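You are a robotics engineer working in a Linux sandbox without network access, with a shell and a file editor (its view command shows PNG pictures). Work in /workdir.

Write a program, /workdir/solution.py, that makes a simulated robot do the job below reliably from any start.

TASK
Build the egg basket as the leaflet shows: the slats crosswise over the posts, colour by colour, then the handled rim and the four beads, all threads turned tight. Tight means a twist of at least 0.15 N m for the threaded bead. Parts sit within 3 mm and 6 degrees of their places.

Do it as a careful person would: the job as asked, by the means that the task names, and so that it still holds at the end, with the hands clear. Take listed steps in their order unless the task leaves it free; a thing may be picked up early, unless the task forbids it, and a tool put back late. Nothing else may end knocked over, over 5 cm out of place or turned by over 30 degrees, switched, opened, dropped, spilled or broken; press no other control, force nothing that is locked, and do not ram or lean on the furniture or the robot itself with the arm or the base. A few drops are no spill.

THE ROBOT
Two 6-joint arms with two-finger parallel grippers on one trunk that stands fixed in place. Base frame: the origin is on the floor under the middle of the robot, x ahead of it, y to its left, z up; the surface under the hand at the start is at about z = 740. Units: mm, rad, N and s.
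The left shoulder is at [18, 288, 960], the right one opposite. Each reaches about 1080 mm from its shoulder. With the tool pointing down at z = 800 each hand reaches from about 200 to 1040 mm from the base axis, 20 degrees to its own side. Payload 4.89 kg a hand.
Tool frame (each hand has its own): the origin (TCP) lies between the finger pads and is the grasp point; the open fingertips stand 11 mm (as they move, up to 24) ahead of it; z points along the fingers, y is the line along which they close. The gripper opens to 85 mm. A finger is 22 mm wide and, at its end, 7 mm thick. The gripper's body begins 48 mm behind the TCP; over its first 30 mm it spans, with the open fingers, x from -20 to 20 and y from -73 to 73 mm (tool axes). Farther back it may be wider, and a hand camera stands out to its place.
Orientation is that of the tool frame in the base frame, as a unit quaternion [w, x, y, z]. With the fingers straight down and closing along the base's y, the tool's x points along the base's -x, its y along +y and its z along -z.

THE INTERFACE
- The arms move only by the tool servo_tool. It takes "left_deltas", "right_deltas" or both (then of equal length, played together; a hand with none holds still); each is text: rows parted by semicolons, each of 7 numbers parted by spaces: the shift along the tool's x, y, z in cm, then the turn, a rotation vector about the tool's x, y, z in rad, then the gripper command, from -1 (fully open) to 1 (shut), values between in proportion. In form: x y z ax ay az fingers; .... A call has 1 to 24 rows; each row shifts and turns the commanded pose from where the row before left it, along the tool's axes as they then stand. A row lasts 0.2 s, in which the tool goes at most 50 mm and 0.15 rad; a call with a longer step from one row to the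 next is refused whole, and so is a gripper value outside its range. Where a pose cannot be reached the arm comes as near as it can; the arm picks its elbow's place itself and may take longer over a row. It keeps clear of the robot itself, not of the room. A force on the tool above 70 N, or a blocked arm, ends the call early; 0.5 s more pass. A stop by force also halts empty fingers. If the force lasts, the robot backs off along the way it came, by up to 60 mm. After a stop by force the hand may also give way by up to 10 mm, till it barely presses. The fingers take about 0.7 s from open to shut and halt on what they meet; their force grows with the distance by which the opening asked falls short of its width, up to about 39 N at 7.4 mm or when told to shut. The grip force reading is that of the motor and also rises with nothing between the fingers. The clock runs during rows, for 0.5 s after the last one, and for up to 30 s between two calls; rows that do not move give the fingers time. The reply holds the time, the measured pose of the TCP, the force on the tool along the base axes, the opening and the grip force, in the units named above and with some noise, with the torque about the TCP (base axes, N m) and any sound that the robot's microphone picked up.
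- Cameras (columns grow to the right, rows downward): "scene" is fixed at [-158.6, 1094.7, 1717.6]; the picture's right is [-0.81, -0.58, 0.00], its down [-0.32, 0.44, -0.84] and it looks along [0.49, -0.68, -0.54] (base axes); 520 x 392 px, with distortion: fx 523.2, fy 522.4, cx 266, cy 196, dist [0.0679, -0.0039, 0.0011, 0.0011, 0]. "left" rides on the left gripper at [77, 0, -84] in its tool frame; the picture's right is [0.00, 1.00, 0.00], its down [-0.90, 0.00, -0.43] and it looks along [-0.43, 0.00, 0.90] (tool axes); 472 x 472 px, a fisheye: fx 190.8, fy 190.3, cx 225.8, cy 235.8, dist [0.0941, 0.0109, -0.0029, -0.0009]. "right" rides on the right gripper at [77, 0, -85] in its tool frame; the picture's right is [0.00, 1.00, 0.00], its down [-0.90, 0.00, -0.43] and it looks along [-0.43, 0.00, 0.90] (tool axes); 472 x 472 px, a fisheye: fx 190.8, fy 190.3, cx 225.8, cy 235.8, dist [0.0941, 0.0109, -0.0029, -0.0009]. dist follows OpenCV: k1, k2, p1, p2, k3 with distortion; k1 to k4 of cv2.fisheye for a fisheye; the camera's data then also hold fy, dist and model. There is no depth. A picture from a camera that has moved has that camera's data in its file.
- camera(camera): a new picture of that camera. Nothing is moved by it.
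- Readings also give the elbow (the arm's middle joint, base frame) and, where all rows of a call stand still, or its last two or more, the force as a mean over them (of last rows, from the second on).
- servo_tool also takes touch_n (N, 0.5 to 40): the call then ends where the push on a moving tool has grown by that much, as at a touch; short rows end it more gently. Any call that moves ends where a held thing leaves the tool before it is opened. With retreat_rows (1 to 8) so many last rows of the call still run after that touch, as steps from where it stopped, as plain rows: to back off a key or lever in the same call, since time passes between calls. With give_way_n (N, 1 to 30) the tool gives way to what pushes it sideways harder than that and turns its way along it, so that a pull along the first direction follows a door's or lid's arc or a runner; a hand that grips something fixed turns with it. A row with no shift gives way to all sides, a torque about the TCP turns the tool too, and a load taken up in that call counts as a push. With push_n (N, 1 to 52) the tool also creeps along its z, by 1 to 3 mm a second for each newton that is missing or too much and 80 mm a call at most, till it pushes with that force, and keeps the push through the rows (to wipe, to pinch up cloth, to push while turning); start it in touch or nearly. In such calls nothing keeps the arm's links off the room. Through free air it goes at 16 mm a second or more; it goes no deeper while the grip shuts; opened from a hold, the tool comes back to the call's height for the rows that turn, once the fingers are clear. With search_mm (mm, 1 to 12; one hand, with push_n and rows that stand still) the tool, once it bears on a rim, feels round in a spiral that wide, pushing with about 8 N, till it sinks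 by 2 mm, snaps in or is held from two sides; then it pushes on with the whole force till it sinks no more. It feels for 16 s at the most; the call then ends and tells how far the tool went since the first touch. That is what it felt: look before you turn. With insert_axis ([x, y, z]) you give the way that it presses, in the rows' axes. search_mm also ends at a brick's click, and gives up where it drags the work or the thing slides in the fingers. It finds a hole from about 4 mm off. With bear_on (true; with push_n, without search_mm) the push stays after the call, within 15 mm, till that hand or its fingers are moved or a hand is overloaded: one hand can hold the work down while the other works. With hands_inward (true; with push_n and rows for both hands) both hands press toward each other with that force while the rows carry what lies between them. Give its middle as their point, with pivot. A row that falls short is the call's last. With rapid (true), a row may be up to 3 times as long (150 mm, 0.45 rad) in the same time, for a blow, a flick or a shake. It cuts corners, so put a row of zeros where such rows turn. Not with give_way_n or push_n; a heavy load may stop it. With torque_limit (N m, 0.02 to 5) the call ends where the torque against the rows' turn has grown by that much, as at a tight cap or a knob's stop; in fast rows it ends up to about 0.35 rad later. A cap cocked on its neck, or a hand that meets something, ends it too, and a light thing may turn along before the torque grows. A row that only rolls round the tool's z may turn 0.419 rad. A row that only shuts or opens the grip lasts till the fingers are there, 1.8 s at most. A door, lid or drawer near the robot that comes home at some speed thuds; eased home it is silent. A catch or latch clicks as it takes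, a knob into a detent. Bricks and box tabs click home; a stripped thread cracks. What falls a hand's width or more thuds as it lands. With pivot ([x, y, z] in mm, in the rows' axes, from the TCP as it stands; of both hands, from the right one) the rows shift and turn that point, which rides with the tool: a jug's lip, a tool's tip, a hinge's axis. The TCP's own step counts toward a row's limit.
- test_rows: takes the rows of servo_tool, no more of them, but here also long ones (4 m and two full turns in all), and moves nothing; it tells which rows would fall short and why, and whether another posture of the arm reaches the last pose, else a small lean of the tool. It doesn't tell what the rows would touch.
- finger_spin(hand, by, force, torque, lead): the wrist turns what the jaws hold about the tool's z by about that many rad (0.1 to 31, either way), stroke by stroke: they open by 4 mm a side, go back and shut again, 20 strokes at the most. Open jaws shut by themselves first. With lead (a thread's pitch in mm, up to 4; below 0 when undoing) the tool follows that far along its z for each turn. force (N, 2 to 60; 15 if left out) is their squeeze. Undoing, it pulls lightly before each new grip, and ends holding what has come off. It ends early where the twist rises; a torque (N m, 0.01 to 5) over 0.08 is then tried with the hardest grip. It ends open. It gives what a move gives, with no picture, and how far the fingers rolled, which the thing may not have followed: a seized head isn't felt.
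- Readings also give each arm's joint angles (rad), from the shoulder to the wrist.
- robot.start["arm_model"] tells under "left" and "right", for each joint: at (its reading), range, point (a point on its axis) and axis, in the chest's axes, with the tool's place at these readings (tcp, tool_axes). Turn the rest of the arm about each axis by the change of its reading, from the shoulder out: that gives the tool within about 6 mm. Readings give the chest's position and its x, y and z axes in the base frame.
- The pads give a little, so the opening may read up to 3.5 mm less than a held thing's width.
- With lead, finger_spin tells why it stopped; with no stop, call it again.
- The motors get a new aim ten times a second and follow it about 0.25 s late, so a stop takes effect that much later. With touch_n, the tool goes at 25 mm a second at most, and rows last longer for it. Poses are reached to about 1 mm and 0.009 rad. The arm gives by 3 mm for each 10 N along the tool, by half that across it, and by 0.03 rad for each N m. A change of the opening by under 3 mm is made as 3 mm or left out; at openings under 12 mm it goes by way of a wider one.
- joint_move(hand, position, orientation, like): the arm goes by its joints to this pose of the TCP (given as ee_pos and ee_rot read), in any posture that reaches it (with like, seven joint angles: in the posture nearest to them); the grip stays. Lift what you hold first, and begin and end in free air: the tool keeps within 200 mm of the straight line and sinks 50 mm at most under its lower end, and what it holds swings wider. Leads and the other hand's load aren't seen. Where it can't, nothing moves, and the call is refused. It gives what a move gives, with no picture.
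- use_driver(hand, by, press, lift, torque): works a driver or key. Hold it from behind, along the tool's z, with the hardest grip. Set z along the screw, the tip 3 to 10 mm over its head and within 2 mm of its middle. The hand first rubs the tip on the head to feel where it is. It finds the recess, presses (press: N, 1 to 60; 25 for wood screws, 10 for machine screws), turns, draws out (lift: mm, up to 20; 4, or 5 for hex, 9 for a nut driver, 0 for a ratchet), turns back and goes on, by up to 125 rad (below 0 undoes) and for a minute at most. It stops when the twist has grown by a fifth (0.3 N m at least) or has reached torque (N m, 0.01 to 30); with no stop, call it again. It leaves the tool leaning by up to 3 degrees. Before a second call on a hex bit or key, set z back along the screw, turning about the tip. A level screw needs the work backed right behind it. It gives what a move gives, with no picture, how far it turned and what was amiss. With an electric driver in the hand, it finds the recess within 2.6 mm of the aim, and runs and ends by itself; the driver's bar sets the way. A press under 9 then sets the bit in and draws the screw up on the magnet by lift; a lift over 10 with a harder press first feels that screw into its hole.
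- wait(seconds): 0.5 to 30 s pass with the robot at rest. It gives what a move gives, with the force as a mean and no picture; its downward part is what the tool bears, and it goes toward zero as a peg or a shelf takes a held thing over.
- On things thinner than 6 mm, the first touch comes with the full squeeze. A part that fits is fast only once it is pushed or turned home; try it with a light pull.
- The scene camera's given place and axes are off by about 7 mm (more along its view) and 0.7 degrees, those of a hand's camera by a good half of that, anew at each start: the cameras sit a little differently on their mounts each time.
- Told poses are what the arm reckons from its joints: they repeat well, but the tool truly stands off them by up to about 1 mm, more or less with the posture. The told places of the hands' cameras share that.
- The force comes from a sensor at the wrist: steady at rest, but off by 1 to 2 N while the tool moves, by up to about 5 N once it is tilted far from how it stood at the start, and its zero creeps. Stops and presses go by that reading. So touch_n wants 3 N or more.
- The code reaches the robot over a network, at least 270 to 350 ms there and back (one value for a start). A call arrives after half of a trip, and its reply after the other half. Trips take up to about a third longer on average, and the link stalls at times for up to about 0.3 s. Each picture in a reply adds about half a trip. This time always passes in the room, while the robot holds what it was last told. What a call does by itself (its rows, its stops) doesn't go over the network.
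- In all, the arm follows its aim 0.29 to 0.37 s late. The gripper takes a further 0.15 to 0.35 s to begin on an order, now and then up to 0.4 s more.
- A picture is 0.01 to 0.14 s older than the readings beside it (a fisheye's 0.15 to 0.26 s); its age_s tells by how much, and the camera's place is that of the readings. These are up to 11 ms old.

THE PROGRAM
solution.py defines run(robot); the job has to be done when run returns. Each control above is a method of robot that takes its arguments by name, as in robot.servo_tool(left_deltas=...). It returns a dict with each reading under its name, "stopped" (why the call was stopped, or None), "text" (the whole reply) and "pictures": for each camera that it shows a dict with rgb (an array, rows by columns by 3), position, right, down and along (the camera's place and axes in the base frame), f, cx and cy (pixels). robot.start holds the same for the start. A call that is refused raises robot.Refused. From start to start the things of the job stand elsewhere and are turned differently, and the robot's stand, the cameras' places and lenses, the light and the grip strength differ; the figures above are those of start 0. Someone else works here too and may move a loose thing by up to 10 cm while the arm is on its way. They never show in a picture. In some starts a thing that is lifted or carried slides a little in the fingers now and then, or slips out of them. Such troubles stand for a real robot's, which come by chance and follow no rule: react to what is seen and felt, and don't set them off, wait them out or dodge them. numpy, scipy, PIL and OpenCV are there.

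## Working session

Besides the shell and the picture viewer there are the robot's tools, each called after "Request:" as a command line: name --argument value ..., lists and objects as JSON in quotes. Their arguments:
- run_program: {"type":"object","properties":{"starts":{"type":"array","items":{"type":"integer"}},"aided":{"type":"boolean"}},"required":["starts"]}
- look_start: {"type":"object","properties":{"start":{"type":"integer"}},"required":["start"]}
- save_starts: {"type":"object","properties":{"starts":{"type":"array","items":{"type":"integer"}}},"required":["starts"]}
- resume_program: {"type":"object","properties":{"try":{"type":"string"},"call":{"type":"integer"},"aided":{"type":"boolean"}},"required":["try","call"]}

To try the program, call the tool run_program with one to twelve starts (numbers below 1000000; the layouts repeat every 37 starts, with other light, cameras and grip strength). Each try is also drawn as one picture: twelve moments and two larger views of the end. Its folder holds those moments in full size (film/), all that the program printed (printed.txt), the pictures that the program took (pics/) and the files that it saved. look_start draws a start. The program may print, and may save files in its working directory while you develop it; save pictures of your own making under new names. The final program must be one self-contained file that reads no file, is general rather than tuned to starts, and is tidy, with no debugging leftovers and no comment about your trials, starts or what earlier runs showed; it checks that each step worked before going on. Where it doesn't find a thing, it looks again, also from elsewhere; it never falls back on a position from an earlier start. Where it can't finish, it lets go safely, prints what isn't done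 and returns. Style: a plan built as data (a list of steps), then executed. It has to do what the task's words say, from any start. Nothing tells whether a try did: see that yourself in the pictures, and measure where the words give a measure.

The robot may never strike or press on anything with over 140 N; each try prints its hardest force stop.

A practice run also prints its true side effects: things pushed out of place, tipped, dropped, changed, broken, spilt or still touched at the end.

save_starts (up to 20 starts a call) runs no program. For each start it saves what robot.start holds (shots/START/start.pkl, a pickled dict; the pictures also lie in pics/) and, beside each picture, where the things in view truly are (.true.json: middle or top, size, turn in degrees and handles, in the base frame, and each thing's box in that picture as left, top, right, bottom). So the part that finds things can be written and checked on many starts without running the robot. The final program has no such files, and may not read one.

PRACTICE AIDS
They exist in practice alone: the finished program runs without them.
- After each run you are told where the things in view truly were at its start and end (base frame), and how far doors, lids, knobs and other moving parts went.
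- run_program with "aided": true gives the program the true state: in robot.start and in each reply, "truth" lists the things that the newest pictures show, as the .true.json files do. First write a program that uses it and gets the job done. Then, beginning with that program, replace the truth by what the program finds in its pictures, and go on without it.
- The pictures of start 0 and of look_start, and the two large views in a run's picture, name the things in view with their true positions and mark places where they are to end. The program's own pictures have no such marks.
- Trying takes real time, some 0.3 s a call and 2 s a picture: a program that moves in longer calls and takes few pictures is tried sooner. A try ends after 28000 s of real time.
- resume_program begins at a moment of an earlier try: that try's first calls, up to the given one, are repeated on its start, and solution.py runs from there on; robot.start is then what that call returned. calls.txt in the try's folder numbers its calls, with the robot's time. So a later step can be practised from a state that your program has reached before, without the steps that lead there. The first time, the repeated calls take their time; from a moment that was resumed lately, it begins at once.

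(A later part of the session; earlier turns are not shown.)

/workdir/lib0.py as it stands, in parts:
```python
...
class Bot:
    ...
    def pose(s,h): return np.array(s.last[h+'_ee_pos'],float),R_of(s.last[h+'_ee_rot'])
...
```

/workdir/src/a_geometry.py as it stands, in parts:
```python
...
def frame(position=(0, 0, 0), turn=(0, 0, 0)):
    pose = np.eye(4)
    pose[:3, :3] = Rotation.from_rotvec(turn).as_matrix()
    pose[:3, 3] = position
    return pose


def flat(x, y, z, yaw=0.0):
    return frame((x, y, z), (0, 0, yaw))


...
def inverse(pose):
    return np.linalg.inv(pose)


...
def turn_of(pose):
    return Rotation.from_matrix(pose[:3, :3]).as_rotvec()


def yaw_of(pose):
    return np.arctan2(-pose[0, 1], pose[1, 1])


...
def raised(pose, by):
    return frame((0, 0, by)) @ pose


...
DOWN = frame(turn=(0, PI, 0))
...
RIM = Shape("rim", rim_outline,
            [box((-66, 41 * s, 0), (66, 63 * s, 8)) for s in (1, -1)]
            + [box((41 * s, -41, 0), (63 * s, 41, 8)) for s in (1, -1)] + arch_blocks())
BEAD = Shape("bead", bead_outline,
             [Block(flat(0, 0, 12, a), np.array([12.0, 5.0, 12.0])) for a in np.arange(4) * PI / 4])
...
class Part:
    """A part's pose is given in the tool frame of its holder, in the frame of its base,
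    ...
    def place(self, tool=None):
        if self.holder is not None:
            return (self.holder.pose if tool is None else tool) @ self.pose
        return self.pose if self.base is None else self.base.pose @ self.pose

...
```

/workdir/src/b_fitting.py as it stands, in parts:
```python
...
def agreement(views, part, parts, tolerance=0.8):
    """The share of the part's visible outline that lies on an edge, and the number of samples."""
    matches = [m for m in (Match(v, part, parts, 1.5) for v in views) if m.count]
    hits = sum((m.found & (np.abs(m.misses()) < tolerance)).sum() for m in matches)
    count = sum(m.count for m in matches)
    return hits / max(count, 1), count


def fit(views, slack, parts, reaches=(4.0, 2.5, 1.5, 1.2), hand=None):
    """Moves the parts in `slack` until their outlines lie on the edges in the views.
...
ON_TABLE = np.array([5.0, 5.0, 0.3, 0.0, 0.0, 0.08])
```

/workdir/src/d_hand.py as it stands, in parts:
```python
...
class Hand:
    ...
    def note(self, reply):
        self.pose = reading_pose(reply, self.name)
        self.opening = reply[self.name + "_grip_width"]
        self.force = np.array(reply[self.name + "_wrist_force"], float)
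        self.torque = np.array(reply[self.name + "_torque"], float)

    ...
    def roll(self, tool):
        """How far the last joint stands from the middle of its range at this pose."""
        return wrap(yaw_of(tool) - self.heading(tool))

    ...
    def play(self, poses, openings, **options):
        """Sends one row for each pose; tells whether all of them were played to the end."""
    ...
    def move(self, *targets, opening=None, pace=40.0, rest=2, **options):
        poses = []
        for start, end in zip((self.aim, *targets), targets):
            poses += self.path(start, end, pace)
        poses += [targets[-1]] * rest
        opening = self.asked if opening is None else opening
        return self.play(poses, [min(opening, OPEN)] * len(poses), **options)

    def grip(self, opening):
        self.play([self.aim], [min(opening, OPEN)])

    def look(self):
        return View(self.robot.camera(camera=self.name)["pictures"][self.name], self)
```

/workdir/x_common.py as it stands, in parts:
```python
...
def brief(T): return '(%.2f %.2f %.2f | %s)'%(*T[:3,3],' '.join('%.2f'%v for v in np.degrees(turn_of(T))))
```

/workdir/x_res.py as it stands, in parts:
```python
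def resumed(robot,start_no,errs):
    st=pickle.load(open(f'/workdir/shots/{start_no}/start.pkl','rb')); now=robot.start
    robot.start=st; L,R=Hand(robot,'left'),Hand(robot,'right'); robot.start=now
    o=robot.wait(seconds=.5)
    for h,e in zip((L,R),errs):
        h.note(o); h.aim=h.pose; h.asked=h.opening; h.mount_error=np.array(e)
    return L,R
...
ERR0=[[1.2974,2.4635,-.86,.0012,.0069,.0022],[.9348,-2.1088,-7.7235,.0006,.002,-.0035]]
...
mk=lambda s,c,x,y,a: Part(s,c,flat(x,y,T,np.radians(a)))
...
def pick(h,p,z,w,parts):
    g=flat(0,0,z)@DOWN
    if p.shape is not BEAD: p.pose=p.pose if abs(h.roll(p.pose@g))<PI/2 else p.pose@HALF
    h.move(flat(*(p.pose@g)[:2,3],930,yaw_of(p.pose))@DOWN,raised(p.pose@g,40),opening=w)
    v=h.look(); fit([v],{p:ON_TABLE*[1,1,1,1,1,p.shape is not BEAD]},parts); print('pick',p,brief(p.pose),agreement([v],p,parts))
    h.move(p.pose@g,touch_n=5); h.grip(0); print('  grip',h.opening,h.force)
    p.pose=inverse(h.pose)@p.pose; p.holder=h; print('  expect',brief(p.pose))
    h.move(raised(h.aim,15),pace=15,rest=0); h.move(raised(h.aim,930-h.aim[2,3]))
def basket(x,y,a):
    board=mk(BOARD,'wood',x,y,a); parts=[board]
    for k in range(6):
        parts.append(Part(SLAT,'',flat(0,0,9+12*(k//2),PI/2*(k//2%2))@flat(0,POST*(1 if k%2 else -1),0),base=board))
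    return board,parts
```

```bash
cd /workdir && cat x_common.py x_res.py x1.py x2.py dev.py build.sh cam0.py tools_m.py
```

```text
import pickle
class Spy:
    def __init__(s,robot): s.r=robot; s.start=robot.start; s.Refused=robot.Refused; s.log=[]; s.truth=robot.start.get('truth'); s.t=0
    def __getattr__(s,n):
        f=getattr(s.r,n)
        def g(**k):
            o=f(**k); s.log.append((n,k,o)); s.t=o.get('t',s.t)
            if o.get('truth'): s.truth=o['truth']
            if o.get('stopped') and 'as much as was asked' not in o['stopped']: print('  STOP',len(s.log),o['stopped'][:300])
            return o
        return g
    def save(s): pickle.dump(s.log,open('log.pkl','wb'))
def brief(T): return '(%.2f %.2f %.2f | %s)'%(*T[:3,3],' '.join('%.2f'%v for v in np.degrees(turn_of(T))))
def resumed(robot,start_no,errs):
    st=pickle.load(open(f'/workdir/shots/{start_no}/start.pkl','rb')); now=robot.start
    robot.start=st; L,R=Hand(robot,'left'),Hand(robot,'right'); robot.start=now
    o=robot.wait(seconds=.5)
    for h,e in zip((L,R),errs):
        h.note(o); h.aim=h.pose; h.asked=h.opening; h.mount_error=np.array(e)
    return L,R
def run(robot):
    robot=Spy(robot)
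    try: trial(robot)
    finally: robot.save()
ERR0=[[1.2974,2.4635,-.86,.0012,.0069,.0022],[.9348,-2.1088,-7.7235,.0006,.002,-.0035]]
HALF=flat(0,0,0,PI); T=740.
mk=lambda s,c,x,y,a: Part(s,c,flat(x,y,T,np.radians(a)))
def park(h): h.move(raised(h.aim,max(0,930-h.aim[2,3])),flat(520,430*h.side,980)@DOWN,opening=OPEN)
def pick(h,p,z,w,parts):
    g=flat(0,0,z)@DOWN
    if p.shape is not BEAD: p.pose=p.pose if abs(h.roll(p.pose@g))<PI/2 else p.pose@HALF
    h.move(flat(*(p.pose@g)[:2,3],930,yaw_of(p.pose))@DOWN,raised(p.pose@g,40),opening=w)
    v=h.look(); fit([v],{p:ON_TABLE*[1,1,1,1,1,p.shape is not BEAD]},parts); print('pick',p,brief(p.pose),agreement([v],p,parts))
    h.move(p.pose@g,touch_n=5); h.grip(0); print('  grip',h.opening,h.force)
    p.pose=inverse(h.pose)@p.pose; p.holder=h; print('  expect',brief(p.pose))
    h.move(raised(h.aim,15),pace=15,rest=0); h.move(raised(h.aim,930-h.aim[2,3]))
def basket(x,y,a):
    board=mk(BOARD,'wood',x,y,a); parts=[board]
    for k in range(6):
        parts.append(Part(SLAT,'',flat(0,0,9+12*(k//2),PI/2*(k//2%2))@flat(0,POST*(1 if k%2 else -1),0),base=board))
    return board,parts

import pickle
class Spy:
    def __init__(s,robot): s.r=robot; s.start=robot.start; s.Refused=robot.Refused; s.log=[]; s.truth=robot.start.get('truth'); s.t=0
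    def __getattr__(s,n):
        f=getattr(s.r,n)
        def g(**k):
            o=f(**k); s.log.append((n,k,o)); s.t=o.get('t',s.t)
            if o.get('truth'): s.truth=o['truth']
            if o.get('stopped') and 'as much as was asked' not in o['stopped']: print('  STOP',len(s.log),o['stopped'][:300])
            return o
        return g
    def save(s): pickle.dump(s.log,open('log.pkl','wb'))
def brief(T): return '(%.2f %.2f %.2f | %s)'%(*T[:3,3],' '.join('%.2f'%v for v in np.degrees(turn_of(T))))
def run(robot):
    robot=Spy(robot)
    try: trial(robot)
    finally: robot.save()
def trial(robot):
    L,R=Hand(robot,'left'),Hand(robot,'right'); T=740.
    mk=lambda s,c,x,y,a: Part(s,c,flat(x,y,T,np.radians(a)))
    board=mk(BOARD,'wood',625,-1,25)
    sl=[mk(SLAT,'green',624,125,5),mk(SLAT,'green',603,-286,74),mk(SLAT,'yellow',597,-130,-9),mk(SLAT,'yellow',694,292,-24),mk(SLAT,'pink',670,189,-15),mk(SLAT,'pink',713,-194,6)]
    rim=mk(RIM,'white',864,213,-89); beads=[mk(BEAD,'blue',x,y,0) for x,y in((807,-12),(765,-97),(882,-43),(871,-180))]
    parts=[board,*sl,rim,*beads]
    def park(h): h.move(raised(h.aim,max(0,930-h.aim[2,3])),flat(520,430*h.side,980)@DOWN,opening=OPEN)
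    park(R)
    for h,c in((L,sl[0]),(R,sl[2])):
        V=[]; x,y=c.pose[:2,3]; a=h.heading(flat(x,y,900)@DOWN)
        for dx,dy,z,yaw in((-50,50,210,1.0),(0,0,125,1.8),(0,0,125,0),(0,0,125,-1.8),(50,-50,210,-1.0)):
            h.move(flat(x+dx,y+dy,T+z,a+yaw)@DOWN,rest=3); V.append(h.look())
        near=[p for p in parts if apart(p.pose,c.pose)<220]
        fit(V,{p:ON_TABLE for p in near},parts,(7,4,2.5,1.5,1.2,1.2),h)
        print(h.name,h.mount_error.round(4),[round(agreement(V,p,parts)[0],2) for p in near],brief(board.pose))
        park(h)
    def best(h,poses): return min(poses,key=lambda p:abs(h.roll(p)))
    HALF=flat(0,0,0,PI)
    def pick(h,p,z,w):
        g=flat(0,0,z)@DOWN
        if p.shape is not BEAD: p.pose=p.pose if abs(h.roll(p.pose@g))<PI/2 else p.pose@HALF
        h.move(flat(*(p.pose@g)[:2,3],920,yaw_of(p.pose))@DOWN,raised(p.pose@g,40),opening=w)
        v=h.look(); fit([v],{p:ON_TABLE*[1,1,1,1,1,p.shape is not BEAD]},parts); print('pick',p,brief(p.pose),agreement([v],p,parts))
        h.move(p.pose@g,touch_n=5); h.grip(0); print('  grip',h.opening,h.force)
        p.pose=inverse(h.pose)@p.pose; p.holder=h; print('  expect',brief(p.pose))
        h.move(raised(h.aim,15),pace=15,rest=0); h.move(raised(h.aim,80+15*(p.shape is not SLAT)))
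    def hover(h,p,seat,gaps):
        for gap in gaps:
            h.move(raised(board.pose@seat,gap)@inverse(p.pose),rest=3)
            v=h.look(); fit([v],{p:np.array([3,1,2,.02,.05,.02])*[1,1,1,*[p.shape is not BEAD]*3],board:ON_TABLE},parts)
            print('  hover',gap,'held',brief(p.pose),np.round(agreement([v],p,parts),2),'board',brief(board.pose),np.round(agreement([v],board,parts),2),'off',brief(inverse(board.pose@seat)@p.place()))
    def seat_it(h,p,seat):
        if abs(h.roll(board.pose@seat@inverse(p.pose)))>PI/2: seat=seat@HALF
        gap=STUD_TOP-seat[2,3]
        t=raised(board.pose@seat,gap+35)@inverse(p.pose)
        h.move(raised(h.aim,max(0,t[2,3]-h.aim[2,3])),raised(t,max(0,h.aim[2,3]-t[2,3])),rest=0)
        hover(h,p,seat,(gap+30,gap+6))
        for k in range(6):
            t=board.pose@seat@inverse(p.pose)
            h.move(raised(t,(h.aim[2,3]-t[2,3])+(1.5 if k else 0)))
            print('  aligned',brief(inverse(board.pose@seat)@p.place()))
            h.move(raised(t,-2),touch_n=5,pace=4)
            off=inverse(board.pose@seat)@p.place(); print('  down',brief(off),h.force,h.torque,bool(h.reply['stopped']))
            if off[2,3]<2: break
            v=h.look(); fit([v],{p:np.array([1,1,1,.02,.02,.02]),board:ON_TABLE},parts); print('   seen',brief(inverse(board.pose@seat)@p.place()),brief(board.pose))
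        h.grip(32); p.holder=None; p.base=board; p.pose=seat
        h.move(raised(h.aim,70),pace=20); v=h.look(); fit([v],{board:ON_TABLE},parts); print('  after',brief(board.pose),np.round(agreement([v],p,parts),2),np.round(agreement([v],board,parts),2),robot.t,len(robot.log))
    last=None
    for k,p in enumerate(sl):
        h=L if p.pose[1,3]>0 else R
        if last not in(None,h): park(last)
        last=h
        pick(h,p,26.5,36)
        layer=k//2; s=1 if k%2 else -1
        seat_it(h,p,flat(0,0,8+12*layer,PI/2*(layer%2))@flat(0,s*POST,0))
    park(R)
    pick(L,rim,98+10,36)
    seat_it(L,rim,flat(0,0,44))
    park(L)
    print('calls',len(robot.log))

import pickle
class Spy:
    def __init__(s,robot): s.r=robot; s.start=robot.start; s.Refused=robot.Refused; s.log=[]; s.truth=robot.start.get('truth'); s.t=0
    def __getattr__(s,n):
        f=getattr(s.r,n)
        def g(**k):
            o=f(**k); s.log.append((n,k,o)); s.t=o.get('t',s.t)
            if o.get('truth'): s.truth=o['truth']
            if o.get('stopped') and 'as much as was asked' not in o['stopped']: print('  STOP',len(s.log),o['stopped'][:300])
            return o
        return g
    def save(s): pickle.dump(s.log,open('log.pkl','wb'))
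def brief(T): return '(%.2f %.2f %.2f | %s)'%(*T[:3,3],' '.join('%.2f'%v for v in np.degrees(turn_of(T))))
def resumed(robot,start_no,errs):
    st=pickle.load(open(f'/workdir/shots/{start_no}/start.pkl','rb')); now=robot.start
    robot.start=st; L,R=Hand(robot,'left'),Hand(robot,'right'); robot.start=now
    o=robot.wait(seconds=.5)
    for h,e in zip((L,R),errs):
        h.note(o); h.aim=h.pose; h.asked=h.opening; h.mount_error=np.array(e)
    return L,R
def run(robot):
    robot=Spy(robot)
    try: trial(robot)
    finally: robot.save()
ERR0=[[1.2974,2.4635,-.86,.0012,.0069,.0022],[.9348,-2.1088,-7.7235,.0006,.002,-.0035]]
HALF=flat(0,0,0,PI); T=740.
mk=lambda s,c,x,y,a: Part(s,c,flat(x,y,T,np.radians(a)))
def park(h): h.move(raised(h.aim,max(0,930-h.aim[2,3])),flat(520,430*h.side,980)@DOWN,opening=OPEN)
def pick(h,p,z,w,parts):
    g=flat(0,0,z)@DOWN
    if p.shape is not BEAD: p.pose=p.pose if abs(h.roll(p.pose@g))<PI/2 else p.pose@HALF
    h.move(flat(*(p.pose@g)[:2,3],930,yaw_of(p.pose))@DOWN,raised(p.pose@g,40),opening=w)
    v=h.look(); fit([v],{p:ON_TABLE*[1,1,1,1,1,p.shape is not BEAD]},parts); print('pick',p,brief(p.pose),agreement([v],p,parts))
    h.move(p.pose@g,touch_n=5); h.grip(0); print('  grip',h.opening,h.force)
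    p.pose=inverse(h.pose)@p.pose; p.holder=h; print('  expect',brief(p.pose))
    h.move(raised(h.aim,15),pace=15,rest=0); h.move(raised(h.aim,930-h.aim[2,3]))
def basket(x,y,a):
    board=mk(BOARD,'wood',x,y,a); parts=[board]
    for k in range(6):
        parts.append(Part(SLAT,'',flat(0,0,9+12*(k//2),PI/2*(k//2%2))@flat(0,POST*(1 if k%2 else -1),0),base=board))
    return board,parts
def trial(robot):
    L,R=resumed(robot,0,ERR0)
    board,parts=basket(626,-2,25)
    rim=mk(RIM,'white',864,213,-89); beads=[mk(BEAD,'blue',x,y,0) for x,y in((807,-12),(765,-97),(882,-43),(871,-180))]
    parts+=[rim,*beads]
    h=L;p=rim;seat=flat(0,0,45)
    pick(h,p,108,36,parts)
    t=raised(board.pose@seat,45)@inverse(p.pose)
    if abs(h.roll(t))>PI/2: seat=seat@HALF; t=raised(board.pose@seat,45)@inverse(p.pose)
    h.move(raised(h.aim,t[2,3]-h.aim[2,3]),t@frame((-150,0,0)),rest=3); v=h.look()
    fit([v],{p:np.array([3,1,2,.02,.05,.02]),board:ON_TABLE},parts); print('rim',brief(p.pose),brief(board.pose),agreement([v],board,parts))
    t=board.pose@seat@inverse(p.pose)
    h.move(raised(t,45),raised(t,25),rest=3); print('  aligned',brief(inverse(board.pose@seat)@p.place()))
    h.move(raised(t,-2),touch_n=5,pace=4); print('  down',brief(inverse(board.pose@seat)@p.place()),h.force)
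    h.grip(36); p.holder=None; p.base=board; p.pose=seat; h.move(raised(h.aim,50)); park(L)
    print('calls',len(robot.log))
    L.move(flat(600,300,900,-PI/2)@frame(turn=(0,-.9,0))@DOWN)
    h=R;p=beads[0]; pick(h,p,31,44,parts)
    seat=flat(-52,-52,53)
    yaw=yaw_of(board.pose)+np.radians(70+35)
    t=flat(*(board.pose@seat)[:3,3],yaw)@flat(0,0,31)@DOWN
    print('roll',h.roll(t))
    h.move(raised(t,105),raised(t,25),rest=3); v=h.look()
    fit([v],{p:np.array([3,1,2,0,0,0]),board:ON_TABLE},parts); print('bead',brief(p.pose),agreement([v],p,parts),brief(board.pose),agreement([v],board,parts))
    t[:3,3]+=(board.pose@seat)[:3,3]-(t@p.pose)[:3,3]
    h.move(raised(t,14),rest=3); print('  aligned',brief(inverse(board.pose@seat)@p.place()))
    h.move(raised(t,-2),touch_n=4,pace=2); print('  down',brief(inverse(board.pose@seat)@p.place()),h.force)
    print('calls',len(robot.log))
    L.look()
    for k in range(3):
        o=robot.finger_spin(hand='right',by=1.2,lead=2.0,torque=.2); h.note(o); h.aim=h.pose; h.asked=h.opening
        print([l for l in o['text'].split('\n') if not l.startswith(('left','chest'))],{k:v for k,v in o.items() if not k.startswith(('left','right','chest','text','truth'))})
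        print(brief(inverse(t)@h.pose),[(x['centre'],x['yaw']) for x in o['truth'] if 'bead' in x['name'] and x['centre'][2]>770])
        L.look()
        h.move(raised(t,h.pose[2,3]-t[2,3]))
import os
os.environ['OMP_NUM_THREADS']='1'; os.environ['OPENBLAS_NUM_THREADS']='1'
import glob, pickle, json, time
_src=''.join(open(f).read() for f in sorted(glob.glob('/workdir/src/*.py')))
exec(compile(_src,'core','exec'))
from tools_m import montage
class FakeHand:
    def __init__(s,name,start):
        s.name=name; q=start[name+'_ee_rot']
        s.pose=frame(start[name+'_ee_pos'],Rotation.from_quat([*q[1:],q[0]]).as_rotvec())
        s.mount=inverse(s.pose)@camera_pose(start['pictures'][name]); s.mount_error=np.zeros(6); s.opening=85.
def overlay(view,parts,allparts=None,size=600,pad=10,crop=True):
    uv=[];ok=[]
    for p in parts:
        m=Match(view,p,allparts or parts,1.5)
        if m.count: uv.append(m.pixels(m.points)); ok.append(m.found&(abs(m.misses())<.8))
    rgb=np.ascontiguousarray(np.asarray(view.lens['rgb'])[...,::-1])
    if not uv: return cv2.resize(cv2.rotate(rgb,cv2.ROTATE_180),(size,size))
    uv=np.vstack(uv); ok=np.concatenate(ok)
    c=(uv.max(0)+uv.min(0))/2; h=(uv.max(0)-uv.min(0)).max()/2+pad
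    if not crop: c=np.array([236,236.]); h=236
    S=size/2/h
    im=cv2.warpAffine(rgb,np.array([[-S,0,size/2+S*c[0]],[0,-S,size/2+S*c[1]]]),(size,size),flags=cv2.INTER_CUBIC)
    for u,k in zip(size/2-S*(uv-c),ok): cv2.circle(im,tuple(int(round(v)) for v in u),1,(255,255,0) if k else (0,0,255),-1)
    return im
def brief(T): return '(%.2f %.2f %.2f | %s)'%(*T[:3,3],' '.join('%.2f'%v for v in np.degrees(turn_of(T))))
#!/bin/bash
# usage: build.sh [extra.py]   (extra overrides run)
cd /workdir; cat src/*.py $1 > solution.py; python3 -c "import ast;ast.parse(open('solution.py').read())"
import numpy as np, cv2, pickle
from scipy.spatial.transform import Rotation as Rot
def pics(run):
    L=pickle.load(open(run+'/log.pkl','rb')); out=[]; last=None
    for n,k,o in L:
        if 'left_ee_pos' in o: last=o
        for c,p in o.get('pictures',{}).items():
            p=dict(p); p['name']=c; p['reading']=last; p['truth']=o.get('truth'); out.append(p)
    return out
class Cam:
    def __init__(s,p,corr=np.zeros(6)):
        R=np.array([p['right'],p['down'],p['along']],float).T
        u,_,v=np.linalg.svd(R); R=u@v
        s.R=R@Rot.from_rotvec(corr[3:6]).as_matrix(); s.t=np.array(p['position'],float)+R@corr[:3]
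        s.p=p; s.k=p['dist']
    def proj(s,X):
        c=(np.asarray(X,float)-s.t)@s.R
        r=np.hypot(c[...,0],c[...,1])+1e-9; th=np.arctan2(r,c[...,2]); t2=th*th;k=s.k
        d=th*(1+t2*(k[0]+t2*(k[1]+t2*(k[2]+t2*k[3]))))/r
        return np.stack([s.p['f']*d*c[...,0]+s.p['cx'],s.p['fy']*d*c[...,1]+s.p['cy']],-1)
    def ray(s,uv):
        uv=np.asarray(uv,float)
        x=(uv[...,0]-s.p['cx'])/s.p['f']; y=(uv[...,1]-s.p['cy'])/s.p['fy']; d=np.hypot(x,y)+1e-12; th=d.copy();k=s.k
        for _ in range(12):
            t2=th*th; th=d/(1+t2*(k[0]+t2*(k[1]+t2*(k[2]+t2*k[3]))))
        return np.stack([np.sin(th)*x/d,np.sin(th)*y/d,np.cos(th)],-1)@s.R.T
    def onz(s,uv,z):
        r=s.ray(uv); return s.t+r*((z-s.t[2])/r[...,2])[...,None]
    def plan(s,c,yaw,z,half,res):
        g=np.arange(-half,half+1e-6,res); a,b=np.meshgrid(g,-g)
        X=np.stack([c[0]+a*np.cos(yaw)-b*np.sin(yaw),c[1]+a*np.sin(yaw)+b*np.cos(yaw),0*a+z],-1)
        uv=s.proj(X).astype(np.float32)
        return cv2.remap(np.ascontiguousarray(s.p['rgb']),uv[...,0],uv[...,1],cv2.INTER_CUBIC)
import cv2, numpy as np, sys
def montage(files, out, cols, scale=1.0, crop=None):
    ims=[]
    for f in files:
        im=cv2.imread(f) if isinstance(f,str) else f
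        if crop: im=im[crop[1]:crop[3],crop[0]:crop[2]]
        im=cv2.resize(im,None,fx=scale,fy=scale,interpolation=cv2.INTER_CUBIC)
        ims.append(im)
    h=max(i.shape[0] for i in ims); w=max(i.shape[1] for i in ims)
    rows=(len(ims)+cols-1)//cols
    M=np.zeros((rows*h,cols*w,3),np.uint8)
    for k,i in enumerate(ims):
        M[k//cols*h:k//cols*h+i.shape[0],k%cols*w:k%cols*w+i.shape[1]]=i
    cv2.imwrite(out,M)
```

```bash
cd /workdir && cat runs/006_start0/calls.txt | cut -c1-160 | tail -32; python3 -c "
import json
for t in json.load(open('shots/0/pics/000_scene.true.json')) if isinstance(json.load(open('shots/0/pics/000_scene.true.json')),list) else json.load(open('shots/0/pics/000_scene.true.json')).values(): print(str(t)[:1500])
" | head -40; ls start0/pics
```

```text
130 248.9 s servo_tool
131 250.6 s servo_tool
132 251.7 s servo_tool
133 253.5 s servo_tool
134 258.0 s servo_tool
135 258.3 s camera
136 261.2 s servo_tool
137 263.7 s servo_tool
138 265.3 s servo_tool
139 267.0 s servo_tool
140 271.8 s servo_tool
141 276.7 s servo_tool
142 281.3 s servo_tool
143 281.6 s camera
144 284.7 s servo_tool
145 286.5 s servo_tool
146 287.6 s servo_tool
147 289.8 s servo_tool
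148 294.9 s servo_tool
149 295.2 s camera
150 297.2 s servo_tool
151 298.7 s servo_tool
152 299.0 s camera
153 306.8 s finger_spin
154 307.1 s camera
155 310.4 s servo_tool
156 318.3 s finger_spin
157 318.6 s camera
158 321.9 s servo_tool
159 325.0 s finger_spin
160 325.3 s camera
161 326.9 s servo_tool
0.0
[{'name': 'basket floor board', 'centre': [625.0, -1.0, 771.0], 'size': [132.0, 132.0, 63.0], 'yaw': 25.0, 'tilt': 0, 'foot_top_z': [740.0, 803.0], 'box': [242, 194, 290, 237]}, {'name': 'basket slat', 'centre': [624.0, 125.0, 746.0], 'size': [132.0, 18.0, 12.0], 'yaw': -175.0, 'tilt': 0, 'foot_top_z': [740.0, 752.0], 'box': [223, 231, 264, 250]}, {'name': 'basket slat', 'centre': [603.0, -286.0, 746.0], 'size': [132.0, 18.0, 12.0], 'yaw': 74.0, 'tilt': 0, 'foot_top_z': [740.0, 752.0], 'box': [303, 175, 334, 192]}, {'name': 'basket slat', 'centre': [597.0, -130.0, 746.0], 'size': [132.0, 18.0, 12.0], 'yaw': -9.0, 'tilt': 0, 'foot_top_z': [740.0, 752.0], 'box': [280, 194, 314, 215]}, {'name': 'basket slat', 'centre': [694.0, 292.0, 746.0], 'size': [132.0, 18.0, 12.0], 'yaw': -24.0, 'tilt': 0, 'foot_top_z': [740.0, 752.0], 'box': [175, 246, 200, 277]}, {'name': 'basket slat', 'centre': [670.0, 189.0, 746.0], 'size': [132.0, 18.0, 12.0], 'yaw': -15.0, 'tilt': 0, 'foot_top_z': [740.0, 752.0], 'box': [202, 232, 233, 259]}, {'name': 'basket slat', 'centre': [713.0, -194.0, 746.0], 'size': [132.0, 18.0, 12.0], 'yaw': 6.0, 'tilt': 0, 'foot_top_z': [740.0, 752.0], 'box': [260, 178, 296, 193]}, {'name': 'handled basket rim', 'centre': [864.0, 213.0, 789.0], 'size': [132.0, 126.0, 98.0], 'yaw': -89.0, 'tilt': 0, 'foot_top_z': [740.0, 838.0], 'box': [133, 199, 194, 247]}, {'name': 'threaded bead', 'centre': [807.0, -12.0, 752.0], 'size': [26.0, 26.0, 24.0], 'yaw': 145.0, 'tilt':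 0, 'foot
000_left.json
000_left.png
000_right.json
000_right.png
000_scene.json
000_scene.png
```

View /workdir/start0/pics/000_left.png

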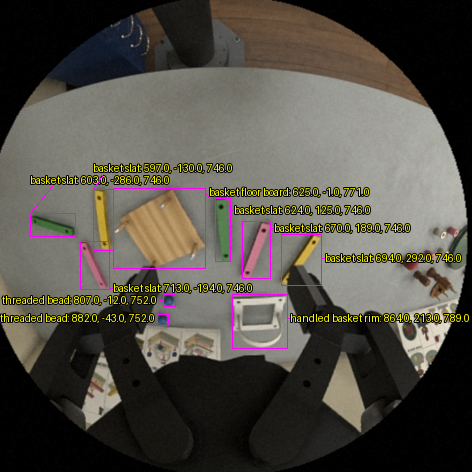

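```bash
cd /workdir && sed -i 's/^BEAD_PROFILE = .*/BEAD_PROFILE = np.array([(12.7, 5.0), (11.7, 8.0), (9.3, 10.5), (7.0, 12.0)])  # radius, height from the middle/' src/a_geometry.py && cat > x3_body.py <<'EOF'
def trial(robot):
    L,R=resumed(robot,0,ERR0)
    board,parts=basket(626,-2,25)
    rim=Part(RIM,'white',flat(0,0,45),base=board); beads=[mk(BEAD,'blue',x,y,0) for x,y in((807,-12),(765,-97),(882,-43),(871,-180))]
    parts+=[rim,*beads]
    h=R;p=beads[0]; pick(h,p,31,44,parts)
    seat=flat(-52,-52,53)
    yaw=yaw_of(board.pose)+np.radians(70+35)
    t=flat(*(board.pose@seat)[:3,3],yaw)@flat(0,0,31)@DOWN
    print('roll',h.roll(t))
    h.move(raised(t,105),raised(t,35),rest=3); v=h.look()
    fit([v],{p:np.array([2,1,0,0,0,0]),board:ON_TABLE},parts); print('bead',brief(p.pose),agreement([v],p,parts),brief(board.pose),agreement([v],board,parts))
    t[:3,3]+=(board.pose@seat)[:3,3]-(t@p.pose)[:3,3]
    h.move(raised(t,14),rest=3); print('  aligned',brief(inverse(board.pose@seat)@p.place()))
    h.move(raised(t,-2),touch_n=4,pace=2); print('  down',brief(inverse(board.pose@seat)@p.place()),h.force)
    print('calls',len(robot.log))
    h.look()
    def tr(): return [(x['centre'],x['yaw'],x['tilt']) for x in robot.truth if ('bead' in x['name'] and x['centre'][2]>770) or 'board' in x['name']]
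    print(tr())
    for k in range(8):
        o=robot.finger_spin(hand='right',by=1.0,lead=1.0,torque=.2); h.note(o); h.aim=h.pose; h.asked=h.opening
        print([l for l in o['text'].split('\n') if not l.startswith(('left','chest','right'))],h.force,h.torque)
        h.look()
        print(brief(inverse(t)@h.pose),tr())
        h.move(raised(t,h.pose[2,3]-t[2,3]))
EOF
cat x_common.py x_res.py x3_body.py > x3.py && ./build.sh x3.py
```

```text
(no output)
```

Request:
resume_program --try "006_start0" --call 140 --aided true

```text
start 0: the program ran to its end; ended at 379 s after 36 calls; force stops 0; side effects: none; picture: runs/007_start0/film.png
truly, at the start (base frame, mm): basket floor board middle [625.0, -1.0, 771.0], turned 25.0 degrees; basket slat middle [624.0, 125.0, 746.0], turned -175.0 degrees; basket slat middle [603.0, -286.0, 746.0], turned 74.0 degrees; basket slat middle [597.0, -130.0, 746.0], turned -9.0 degrees; basket slat middle [694.0, 292.0, 746.0], turned -24.0 degrees; basket slat middle [670.0, 189.0, 746.0], turned -15.0 degrees; basket slat middle [713.0, -194.0, 746.0], turned 6.0 degrees; handled basket rim middle [864.0, 213.0, 789.0], turned -89.0 degrees; threaded bead middle [807.0, -12.0, 752.0], turned 145.0 degrees; threaded bead middle [882.0, -43.0, 752.0], turned -159.0 degrees; threaded bead middle [871.0, -180.0, 752.0], turned -101.0 degrees; threaded bead middle [765.0, -97.0, 752.0], turned 109.0 degrees
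truly, at the end (base frame, mm): basket floor board middle [627.0, -3.0, 771.0], turned 24.0 degrees; basket slat middle [649.0, -51.0, 755.0], turned -156.0 degrees; basket slat middle [606.0, 44.0, 755.0], turned 25.0 degrees; basket slat middle [674.0, 18.0, 767.0], turned 115.0 degrees; basket slat middle [580.0, -25.0, 767.0], turned -65.0 degrees; basket slat middle [648.0, -50.0, 779.0], turned 25.0 degrees; basket slat middle [605.0, 44.0, 779.0], turned 25.0 degrees; handled basket rim middle [627.0, -4.0, 834.0], turned 25.0 degrees; threaded bead middle [601.0, -72.0, 809.0], turned 179.0 degrees; threaded bead middle [882.0, -43.0, 752.0], turned -159.0 degrees; threaded bead middle [871.0, -180.0, 752.0], turned -101.0 degrees; threaded bead middle [765.0, -97.0, 752.0], turned 109.0 degrees; pincushion middle [713.0, 640.0, 758.0], turned 90.0 degrees; basket leaflet middle [1017.0, -98.0, 873.0], turned -91.0 degrees
pick blue bead (807.93 -12.90 739.68 | 0.00 0.00 0.00) (np.float64(0.926829268292683), 41)
  grip 25.1 [ 0.3 -0.3  0.3]
  expect (0.33 0.56 30.92 | -0.00 -179.89 0.18)
roll 1.905785348410868
bead (-0.03 0.18 30.92 | -0.00 -179.89 0.18) (np.float64(0.8620689655172413), 29) (626.33 -3.42 739.87 | 0.00 0.00 24.97) (np.float64(0.8372093023255814), 43)
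  aligned (0.71 -0.55 13.12 | 0.08 0.03 105.24)
  down (0.34 -0.76 7.52 | 0.06 0.57 105.23) [ 0.   0.2 -2.7]
calls 11
[([626.0, -4.0, 773.0], 25.0, 1), ([602.0, -73.0, 813.0], -85.0, 1)]
['t: 302.9', 'fingers rolled: 0.995', 'strokes: 1'] [ 0.2  0.5 -0.1] [-0.09  0.03  0.  ]
(0.65 -0.50 -8.62 | 0.22 -0.10 56.99) [([626.0, -4.0, 771.0], 25.0, 0), ([601.0, -73.0, 811.0], -141.0, 0)]
['t: 313.1', 'fingers rolled: 0.995', 'strokes: 1'] [-0.7  0.5  0.1] [-0.08 -0.1   0.  ]
(-0.27 0.29 -8.62 | -0.16 -0.06 57.41) [([626.0, -5.0, 771.0], 24.0, 0), ([600.0, -73.0, 810.0], 162.0, 0)]
['t: 323.6', 'fingers rolled: 0.995', 'strokes: 1'] [-0.1  0.2  0.2] [-0.04 -0.01  0.01]
(-0.00 0.12 -8.62 | -0.32 0.15 57.73) [([626.0, -4.0, 771.0], 25.0, 0), ([600.0, -73.0, 810.0], 105.0, 0)]
['t: 333.8', 'fingers rolled: 0.995', 'strokes: 1'] [ 0.2  0.5 -0.3] [-0.08  0.03  0.  ]
(0.06 0.05 -8.62 | 0.37 0.22 57.09) [([626.0, -4.0, 771.0], 25.0, 0), ([601.0, -73.0, 810.0], 48.0, 0)]
['t: 344.3', 'fingers rolled: 0.995', 'strokes: 1'] [ 0.2  0.  -0.1] [0.01 0.04 0.  ]
(0.04 -0.24 -8.22 | 0.16 0.06 57.09) [([627.0, -4.0, 771.0], 25.0, 0), ([601.0, -72.0, 810.0], -9.0, 0)]
['t: 354.9', 'fingers rolled: 0.995', 'strokes: 1'] [0.2 0.6 0.2] [-0.09  0.05 -0.01]
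(0.23 0.32 -7.82 | -0.26 -0.27 57.50) [([626.0, -4.0, 771.0], 24.0, 0), ([600.0, -73.0, 810.0], -67.0, 0)]
['t: 365.1', 'fingers rolled: 0.995', 'strokes: 1'] [ 0.7 -0.4 -0.5] [0.06 0.1  0.  ]
(0.25 -0.18 -7.62 | 0.06 -0.16 57.09) [([627.0, -3.0, 771.0], 24.0, 0), ([601.0, -72.0, 810.0], -124.0, 0)]
['t: 375.6', 'fingers rolled: 0.995', 'strokes: 1'] [0.4 0.5 0.5] [-0.08  0.06 -0.01]
(0.34 0.02 -7.62 | 0.16 0.06 57.50) [([627.0, -3.0, 771.0], 24.0, 0), ([601.0, -72.0, 809.0], 179.0, 0)]
```

```bash
cd /workdir && cat > x3_body.py <<'EOF'
def trial(robot):
    L,R=resumed(robot,0,ERR0)
    h=R
    def tr(): return [(x['centre'],x['yaw'],x['tilt']) for x in robot.truth if ('bead' in x['name'] and x['centre'][2]>770) or 'board' in x['name']]
    t=flat(*h.aim[:3,3],yaw_of(h.aim))@DOWN
    t=raised(t,-2)
    h.move(t,opening=34)
    print(brief(t))
    S=0.415; total=0
    for k in range(9):
        poses=[];op=[]
        for s in range(3):
            poses+=[t]+[t@frame(turn=(0,0,S*j)) for j in (1,2,3,3,2,1,0)]
            op+=[22,22,22,22,34,34,34,34]
        t0=robot.t
        ok=h.play(poses,op,torque_limit=.12)
        print(k,ok,'dt %.1f'%(robot.t-t0),brief(inverse(t)@h.pose),h.opening,h.force,h.torque,[l for l in h.reply['text'].split('\n') if not l.startswith(('left','chest','right'))])
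        h.look(); print(tr())
        if not ok: break
        t=raised(t,-.6)
        h.move(t,rest=0)
    print('calls',len(robot.log))
EOF
cat x_common.py x_res.py x3_body.py > x3.py && ./build.sh x3.py
```

```text
(no output)
```

Request:
resume_program --try "007_start0" --call 176 --aided true

```text
start 0: the program ran to its end; ended at 478 s after 29 calls; force stops 0; side effects: basket rim is still touched; picture: runs/008_start0/film.png
truly, at the start (base frame, mm): basket floor board middle [625.0, -1.0, 771.0], turned 25.0 degrees; basket slat middle [624.0, 125.0, 746.0], turned -175.0 degrees; basket slat middle [603.0, -286.0, 746.0], turned 74.0 degrees; basket slat middle [597.0, -130.0, 746.0], turned -9.0 degrees; basket slat middle [694.0, 292.0, 746.0], turned -24.0 degrees; basket slat middle [670.0, 189.0, 746.0], turned -15.0 degrees; basket slat middle [713.0, -194.0, 746.0], turned 6.0 degrees; handled basket rim middle [864.0, 213.0, 789.0], turned -89.0 degrees; threaded bead middle [807.0, -12.0, 752.0], turned 145.0 degrees; threaded bead middle [882.0, -43.0, 752.0], turned -159.0 degrees; threaded bead middle [871.0, -180.0, 752.0], turned -101.0 degrees; threaded bead middle [765.0, -97.0, 752.0], turned 109.0 degrees
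truly, at the end (base frame, mm): basket floor board middle [674.0, -55.0, 771.0], turned -56.0 degrees; basket slat middle [631.0, -84.0, 755.0], turned 124.0 degrees; basket slat middle [717.0, -26.0, 755.0], turned -56.0 degrees; basket slat middle [703.0, -98.0, 767.0], turned 34.0 degrees; basket slat middle [644.0, -12.0, 767.0], turned -146.0 degrees; basket slat middle [631.0, -83.0, 779.0], turned -56.0 degrees; basket slat middle [717.0, -25.0, 779.0], turned -56.0 degrees; handled basket rim middle [673.0, -55.0, 834.0], turned -56.0 degrees; threaded bead middle [602.0, -40.0, 805.0], turned 131.0 degrees; threaded bead middle [882.0, -43.0, 752.0], turned -159.0 degrees; threaded bead middle [871.0, -180.0, 752.0], turned -101.0 degrees; threaded bead middle [768.0, -103.0, 752.0], turned 119.0 degrees; pincushion middle [713.0, 640.0, 758.0], turned 90.0 degrees; basket leaflet middle [1017.0, -98.0, 873.0], turned -91.0 degrees
(601.50 -72.50 829.60 | -162.93 76.51 0.00)
0 True dt 9.3 (-0.61 0.27 0.40 | -0.36 0.04 -0.26) 34.3 [-0.4  0.5  0. ] [-0.08 -0.06  0.01] ['t: 391.2']
[([627.0, -4.0, 771.0], 24.0, 0), ([601.0, -72.0, 809.0], -30.0, 0)]
1 True dt 8.9 (-0.15 -0.13 0.20 | -0.41 -0.06 -0.26) 34.0 [ 0.1  0.2 -0.2] [-0.03  0.03 -0.01] ['t: 401.8']
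[([627.0, -3.0, 771.0], 24.0, 0), ([601.0, -72.0, 808.0], 121.0, 0)]
2 True dt 9.0 (-0.36 -0.04 0.40 | -0.56 -0.12 -0.15) 34.3 [0.3 0.2 0.1] [-0.03  0.04  0.01] ['t: 412.4']
[([627.0, -3.0, 771.0], 24.0, 0), ([601.0, -72.0, 808.0], -84.0, 0)]
3 True dt 9.0 (-0.11 0.29 0.30 | -0.20 -0.16 -0.10) 34.0 [ 0.  -0.1  0. ] [ 0.   -0.01  0.01] ['t: 422.9']
[([627.0, -3.0, 771.0], 24.0, 0), ([601.0, -72.0, 807.0], 70.0, 0)]
4 True dt 8.9 (-0.14 0.01 0.30 | -0.21 0.10 -0.26) 34.0 [-0.1  0.  -0.1] [0.   0.   0.02] ['t: 433.4']
[([627.0, -4.0, 771.0], 24.0, 0), ([600.0, -73.0, 807.0], -137.0, 0)]
5 True dt 8.7 (-0.19 0.23 0.60 | -0.31 0.15 -0.15) 34.0 [-0.3  0.5  0.2] [-0.08 -0.04  0.  ] ['t: 443.8']
[([627.0, -4.0, 771.0], 24.0, 0), ([601.0, -72.0, 806.0], 13.0, 0)]
6 True dt 9.0 (0.27 -0.17 0.10 | -0.31 0.15 -0.10) 34.0 [-0.1  0.3  0. ] [-0.04 -0.02 -0.01] ['t: 454.4']
[([628.0, -3.0, 771.0], 24.0, 0), ([601.0, -72.0, 805.0], -180.0, 0)]
7 True dt 9.1 (0.40 -0.32 0.20 | -0.30 -0.11 -0.41) 34.0 [0.  0.2 0. ] [-0.04  0.    0.  ] ['t: 465.1']
[([628.0, -4.0, 771.0], 24.0, 0), ([601.0, -72.0, 805.0], -34.0, 0)]
8 True dt 9.1 (-0.28 0.03 0.30 | -0.21 0.10 -0.26) 34.8 [ 0.4 -0.1  0.6] [-0.09 -0.08 -0.04] ['t: 475.9']
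[([674.0, -55.0, 771.0], -56.0, 0), ([602.0, -40.0, 805.0], 131.0, 0)]
calls 29
```

```bash
cd /workdir && tail -8 runs/008_start0/calls.txt
cat > x3_body.py <<'EOF'
def trial(robot):
    L,R=resumed(robot,0,ERR0)
    h=R
    def tr(): return [(x['centre'],x['yaw'],x['tilt']) for x in robot.truth if ('bead' in x['name'] and x['centre'][2]>770) or 'board' in x['name']]
    t=flat(*h.aim[:3,3],yaw_of(h.aim))@DOWN
    h.move(t,opening=34)
    print(brief(t))
    def txt(): return [l for l in h.reply['text'].split('\n') if not l.startswith(('left','chest','right'))]
    for s in range(3):
        h.grip(0); print('grip',h.opening,h.force,h.torque,h.reply['right_gripper_force'])
        h.move(raised(t,-6)); print('press',brief(inverse(t)@h.pose),h.force,h.torque)
        for j in range(1,13):
            h.move(raised(t,-6)@frame(turn=(0,0,.1*j)),rest=2)
            print(s,j,'%.1f'%np.degrees(turn_of(inverse(t)@h.pose)[2]),'%.1f'%(inverse(t)@h.pose)[2,3],h.force,h.torque,txt())
        h.move(t@frame(turn=(0,0,1.2))); h.grip(34); h.look(); print(tr())
        h.move(t)
    print('calls',len(robot.log))
EOF
cat x_common.py x_res.py x3_body.py > x3.py && ./build.sh x3.py
```

```text
198 454.8 s camera
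199 456.0 s servo_tool
200 465.1 s servo_tool
201 465.5 s camera
202 466.8 s servo_tool
203 475.9 s servo_tool
204 476.2 s camera
205 477.5 s servo_tool
```

Request:
resume_program --try "008_start0" --call 202 --aided true

```text
start 0: the program ran to its end; ended at 557 s after 56 calls; force stops 0; side effects: basket bead1 is still touched; picture: runs/009_start0/film.png
truly, at the start (base frame, mm): basket floor board middle [625.0, -1.0, 771.0], turned 25.0 degrees; basket slat middle [624.0, 125.0, 746.0], turned -175.0 degrees; basket slat middle [603.0, -286.0, 746.0], turned 74.0 degrees; basket slat middle [597.0, -130.0, 746.0], turned -9.0 degrees; basket slat middle [694.0, 292.0, 746.0], turned -24.0 degrees; basket slat middle [670.0, 189.0, 746.0], turned -15.0 degrees; basket slat middle [713.0, -194.0, 746.0], turned 6.0 degrees; handled basket rim middle [864.0, 213.0, 789.0], turned -89.0 degrees; threaded bead middle [807.0, -12.0, 752.0], turned 145.0 degrees; threaded bead middle [882.0, -43.0, 752.0], turned -159.0 degrees; threaded bead middle [871.0, -180.0, 752.0], turned -101.0 degrees; threaded bead middle [765.0, -97.0, 752.0], turned 109.0 degrees
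truly, at the end (base frame, mm): basket floor board middle [663.0, -26.0, 771.0], turned -25.0 degrees; basket slat middle [642.0, -74.0, 755.0], turned 155.0 degrees; basket slat middle [686.0, 21.0, 755.0], turned -24.0 degrees; basket slat middle [711.0, -48.0, 767.0], turned 66.0 degrees; basket slat middle [616.0, -5.0, 767.0], turned -115.0 degrees; basket slat middle [642.0, -73.0, 779.0], turned -24.0 degrees; basket slat middle [685.0, 21.0, 779.0], turned -24.0 degrees; handled basket rim middle [663.0, -27.0, 834.0], turned -24.0 degrees; threaded bead middle [595.0, -52.0, 805.0], turned 141.0 degrees; threaded bead middle [882.0, -43.0, 752.0], turned -159.0 degrees; threaded bead middle [871.0, -180.0, 752.0], turned -101.0 degrees; threaded bead middle [765.0, -97.0, 752.0], turned 109.0 degrees; pincushion middle [713.0, 640.0, 758.0], turned 90.0 degrees; basket leaflet middle [1017.0, -98.0, 873.0], turned -91.0 degrees
['t: 479.1']
0 5 28.8 6.0 [-2.1  0.1 18.9] [-0.08  0.08  0.04] ['t: 480.6']
0 6 34.3 6.1 [-1.2 -2.1 19. ] [-0.06  0.09  0.02] ['t: 482.1']
0 7 40.1 6.3 [ 1.4 -1.2 18.3] [ 0.05 -0.01  0.02] ['t: 483.6']
0 8 46.1 6.3 [ 1.5 -0.8 18.4] [0.03 0.05 0.03] ['t: 485.2']
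0 9 51.6 6.4 [ 1.  -1.2 17.9] [ 0.01 -0.07  0.02] ['t: 486.7']
0 10 57.5 6.4 [-0.1  0.8 18.9] [0.07 0.01 0.04] ['t: 488.3']
0 11 63.1 6.4 [-0.1  0.9 18.5] [0.06 0.01 0.03] ['t: 489.8']
0 12 68.6 6.5 [ 0.   1.3 17.9] [0.03 0.02 0.06] ['t: 491.3']
[([628.0, -4.0, 771.0], 24.0, 0), ([601.0, -72.0, 805.0], -107.0, 0)]
grip 25.9 [ 0.1  0.  -0.3] [-0.07  0.01 -0.01] 38.5
press (-0.33 0.24 3.00 | -0.05 -0.10 0.10) [-1.9 -1.1  9.1] [-0.08  0.09  0.01]
1 1 5.6 3.1 [-3.3 -1.9 12.9] [-0.02  0.07  0.  ] ['t: 503.0']
1 2 11.4 3.1 [-4.7 -2.6 19.5] [-0.04  0.1   0.01] ['t: 504.6']
1 3 17.5 5.0 [-2.8 -1.5 19.8] [0.03 0.09 0.03] ['t: 506.1']
1 4 22.7 5.1 [-2.7 -0.7 19.5] [-0.03  0.05  0.02] ['t: 507.6']
1 5 28.5 5.3 [-3.4 -1.  21. ] [-0.02  0.03  0.03] ['t: 509.1']
1 6 34.3 5.3 [-2.4 -0.8 18.5] [-0.01  0.08  0.06] ['t: 510.8']
1 7 39.9 5.4 [-2.7 -0.9 18.7] [0.   0.02 0.08] ['t: 512.3']
1 8 45.6 5.6 [-3.  -0.9 18. ] [-0.09 -0.02  0.09] ['t: 513.9']
1 9 51.4 6.3 [ 0.8 -0.8 17.6] [-0.02 -0.12  0.08] ['t: 515.4']
1 10 57.2 7.4 [ 0.6  1.4 14.7] [-0.03  0.    0.09] ['t: 516.9']
1 11 63.0 7.8 [ 1.8 -0.7 13.5] [-0.06 -0.15  0.05] ['t: 518.4']
1 12 68.6 7.7 [-0.7  0.   9.9] [ 0.07 -0.06  0.07] ['t: 520.0']
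[([628.0, -5.0, 771.0], 23.0, 0), ([600.0, -73.0, 805.0], -164.0, 0)]
grip 25.7 [-0.7  0.  -0.3] [-0.06 -0.04 -0.03] 39.3
press (-0.27 0.95 -0.50 | -0.26 -0.01 0.26) [-3.5 -1.6 12.6] [-0.05  0.04 -0.03]
2 1 5.9 2.1 [-6.2 -2.3 21.1] [-0.16  0.05  0.  ] ['t: 531.1']
2 2 11.4 4.9 [-4.7 -2.4 20.9] [ 0.   -0.05  0.15] ['t: 532.7']
2 3 16.8 6.0 [-2.5 -0.6 18.3] [-0.09  0.04  0.19] ['t: 534.2']
2 4 22.7 6.9 [ 1.4 -1.8 15.3] [ 0.06 -0.04  0.19] ['t: 535.8']
2 5 28.3 7.0 [ 1.3 -1.  15.8] [ 0.   -0.03  0.2 ] ['t: 537.3']
2 6 34.1 7.1 [ 2.  -1.2 13.8] [0.09 0.03 0.22] ['t: 538.8']
2 7 39.6 7.2 [ 1.2 -0.9 13.8] [ 0.01 -0.01  0.15] ['t: 540.4']
2 8 45.6 7.2 [ 0.5 -0.2 11.6] [ 0.   -0.1   0.16] ['t: 541.9']
2 9 51.7 7.2 [-0.5 -1.2 10.1] [ 0.07 -0.05  0.18] ['t: 543.4']
2 10 57.2 7.3 [-0.4  1.8  9.8] [-0.07 -0.09  0.12] ['t: 545.0']
2 11 62.8 7.3 [-0.4 -0.2  7.4] [ 0.08 -0.09  0.14] ['t: 546.5']
2 12 68.9 7.3 [-0.1  0.2  5.2] [-0.01 -0.13  0.11] ['t: 548.0']
[([666.0, -44.0, 771.0], -22.0, 0), ([599.0, -73.0, 805.0], 144.0, 0)]
calls 56
```

```bash
cd /workdir && head -9 runs/009_start0/printed.txt; python3 -c "
import pickle
L=pickle.load(open('runs/009_start0/log.pkl','rb'))
print(L[4][2]['text'])
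print(L[39][2]['text'])
"
```

```text
(601.70 -72.50 825.00 | -163.10 76.15 0.00)
grip 25.9 [-0.1 -0.2  0.8] [0.01 0.   0.  ] 38.7
press (0.28 -0.02 0.80 | 0.26 0.01 0.00) [-2.3 -1.2 11.5] [-0.09  0.11  0.01]
0 1 5.6 1.1 [-5.5 -1.9 22.2] [-0.19  0.09  0.02] ['t: 474.5']
0 2 11.5 5.2 [-2.8 -0.9 21.7] [-0.03  0.11  0.03] ['t: 476.0']
0 3 17.2 5.7 [-2.7 -1.  20.8] [-0.03  0.05  0.02] ['t: 477.5']
0 4 23.0 5.9 [-0.7 -2.2 19.3] [-0.03  0.09  0.04] ['t: 479.1']
0 5 28.8 6.0 [-2.1  0.1 18.9] [-0.08  0.08  0.04] ['t: 480.6']
0 6 34.3 6.1 [-1.2 -2.1 19. ] [-0.06  0.09  0.02] ['t: 482.1']
t: 474.5
left_ee_pos: [520.4, 429.7, 980.6]
left_ee_rot: [-0.002, 0.004, 1.0, 0.0]
left_wrist_force: [-0.5, -0.2, 0.3]
left_mean force: [-0.5, -0.14, 0.16]
left_torque: [0.05, -0.08, -0.02]
left_grip_width: 85.3
left_gripper_force: 0.0
left_joint angles: [-0.316, -0.035, 0.0, 2.032, 1.993, 1.573, -0.321]
left_elbow: [48.1, 409.0, 1385.0]
right_ee_pos: [602.1, -72.7, 823.9]
right_ee_rot: [-0.002, 0.884, -0.467, 0.001]
right_wrist_force: [-5.5, -1.9, 22.2]
right_mean force: [-5.61, -2.1, 21.76]
right_torque: [-0.19, 0.09, 0.02]
right_grip_width: 25.9
right_gripper_force: 39.0
right_joint angles: [0.36, 0.569, 0.0, 1.702, 2.278, 1.569, -1.81]
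right_elbow: [271.9, -333.0, 1318.1]
right joints allow a turn about the tool's z of: [4.712, -1.222]
chest position: [-0.4, 0.1, 960.0]
chest axes: [[1.0, 0.0, 0.0006], [0.0, 1.0, 0.0], [-0.0006, 0.0, 1.0]]
t: 529.5
left_ee_pos: [520.6, 429.8, 980.5]
left_ee_rot: [-0.002, 0.004, 1.0, 0.0]
left_wrist_force: [-0.5, -0.2, 0.2]
left_mean force: [-0.49, -0.11, 0.21]
left_torque: [0.04, -0.09, -0.02]
left_grip_width: 85.3
left_gripper_force: 0.1
left_joint angles: [-0.316, -0.035, 0.0, 2.032, 1.993, 1.573, -0.321]
left_elbow: [48.1, 409.0, 1385.0]
right_ee_pos: [600.8, -72.9, 825.5]
right_ee_rot: [0.002, 0.905, -0.425, -0.001]
right_wrist_force: [-3.5, -1.6, 12.6]
right_mean force: [-3.39, -1.44, 12.42]
right_torque: [-0.05, 0.04, -0.03]
right_grip_width: 25.7
right_gripper_force: 38.8
right_joint angles: [0.361, 0.567, 0.0, 1.696, 2.258, 1.571, -1.902]
right_elbow: [270.8, -333.1, 1318.0]
right joints allow a turn about the tool's z of: [4.887, -1.047]
chest position: [-0.2, 0.1, 960.0]
chest axes: [[1.0, 0.0, 0.0003], [0.0, 1.0, 0.0], [-0.0003, 0.0, 1.0]]
```

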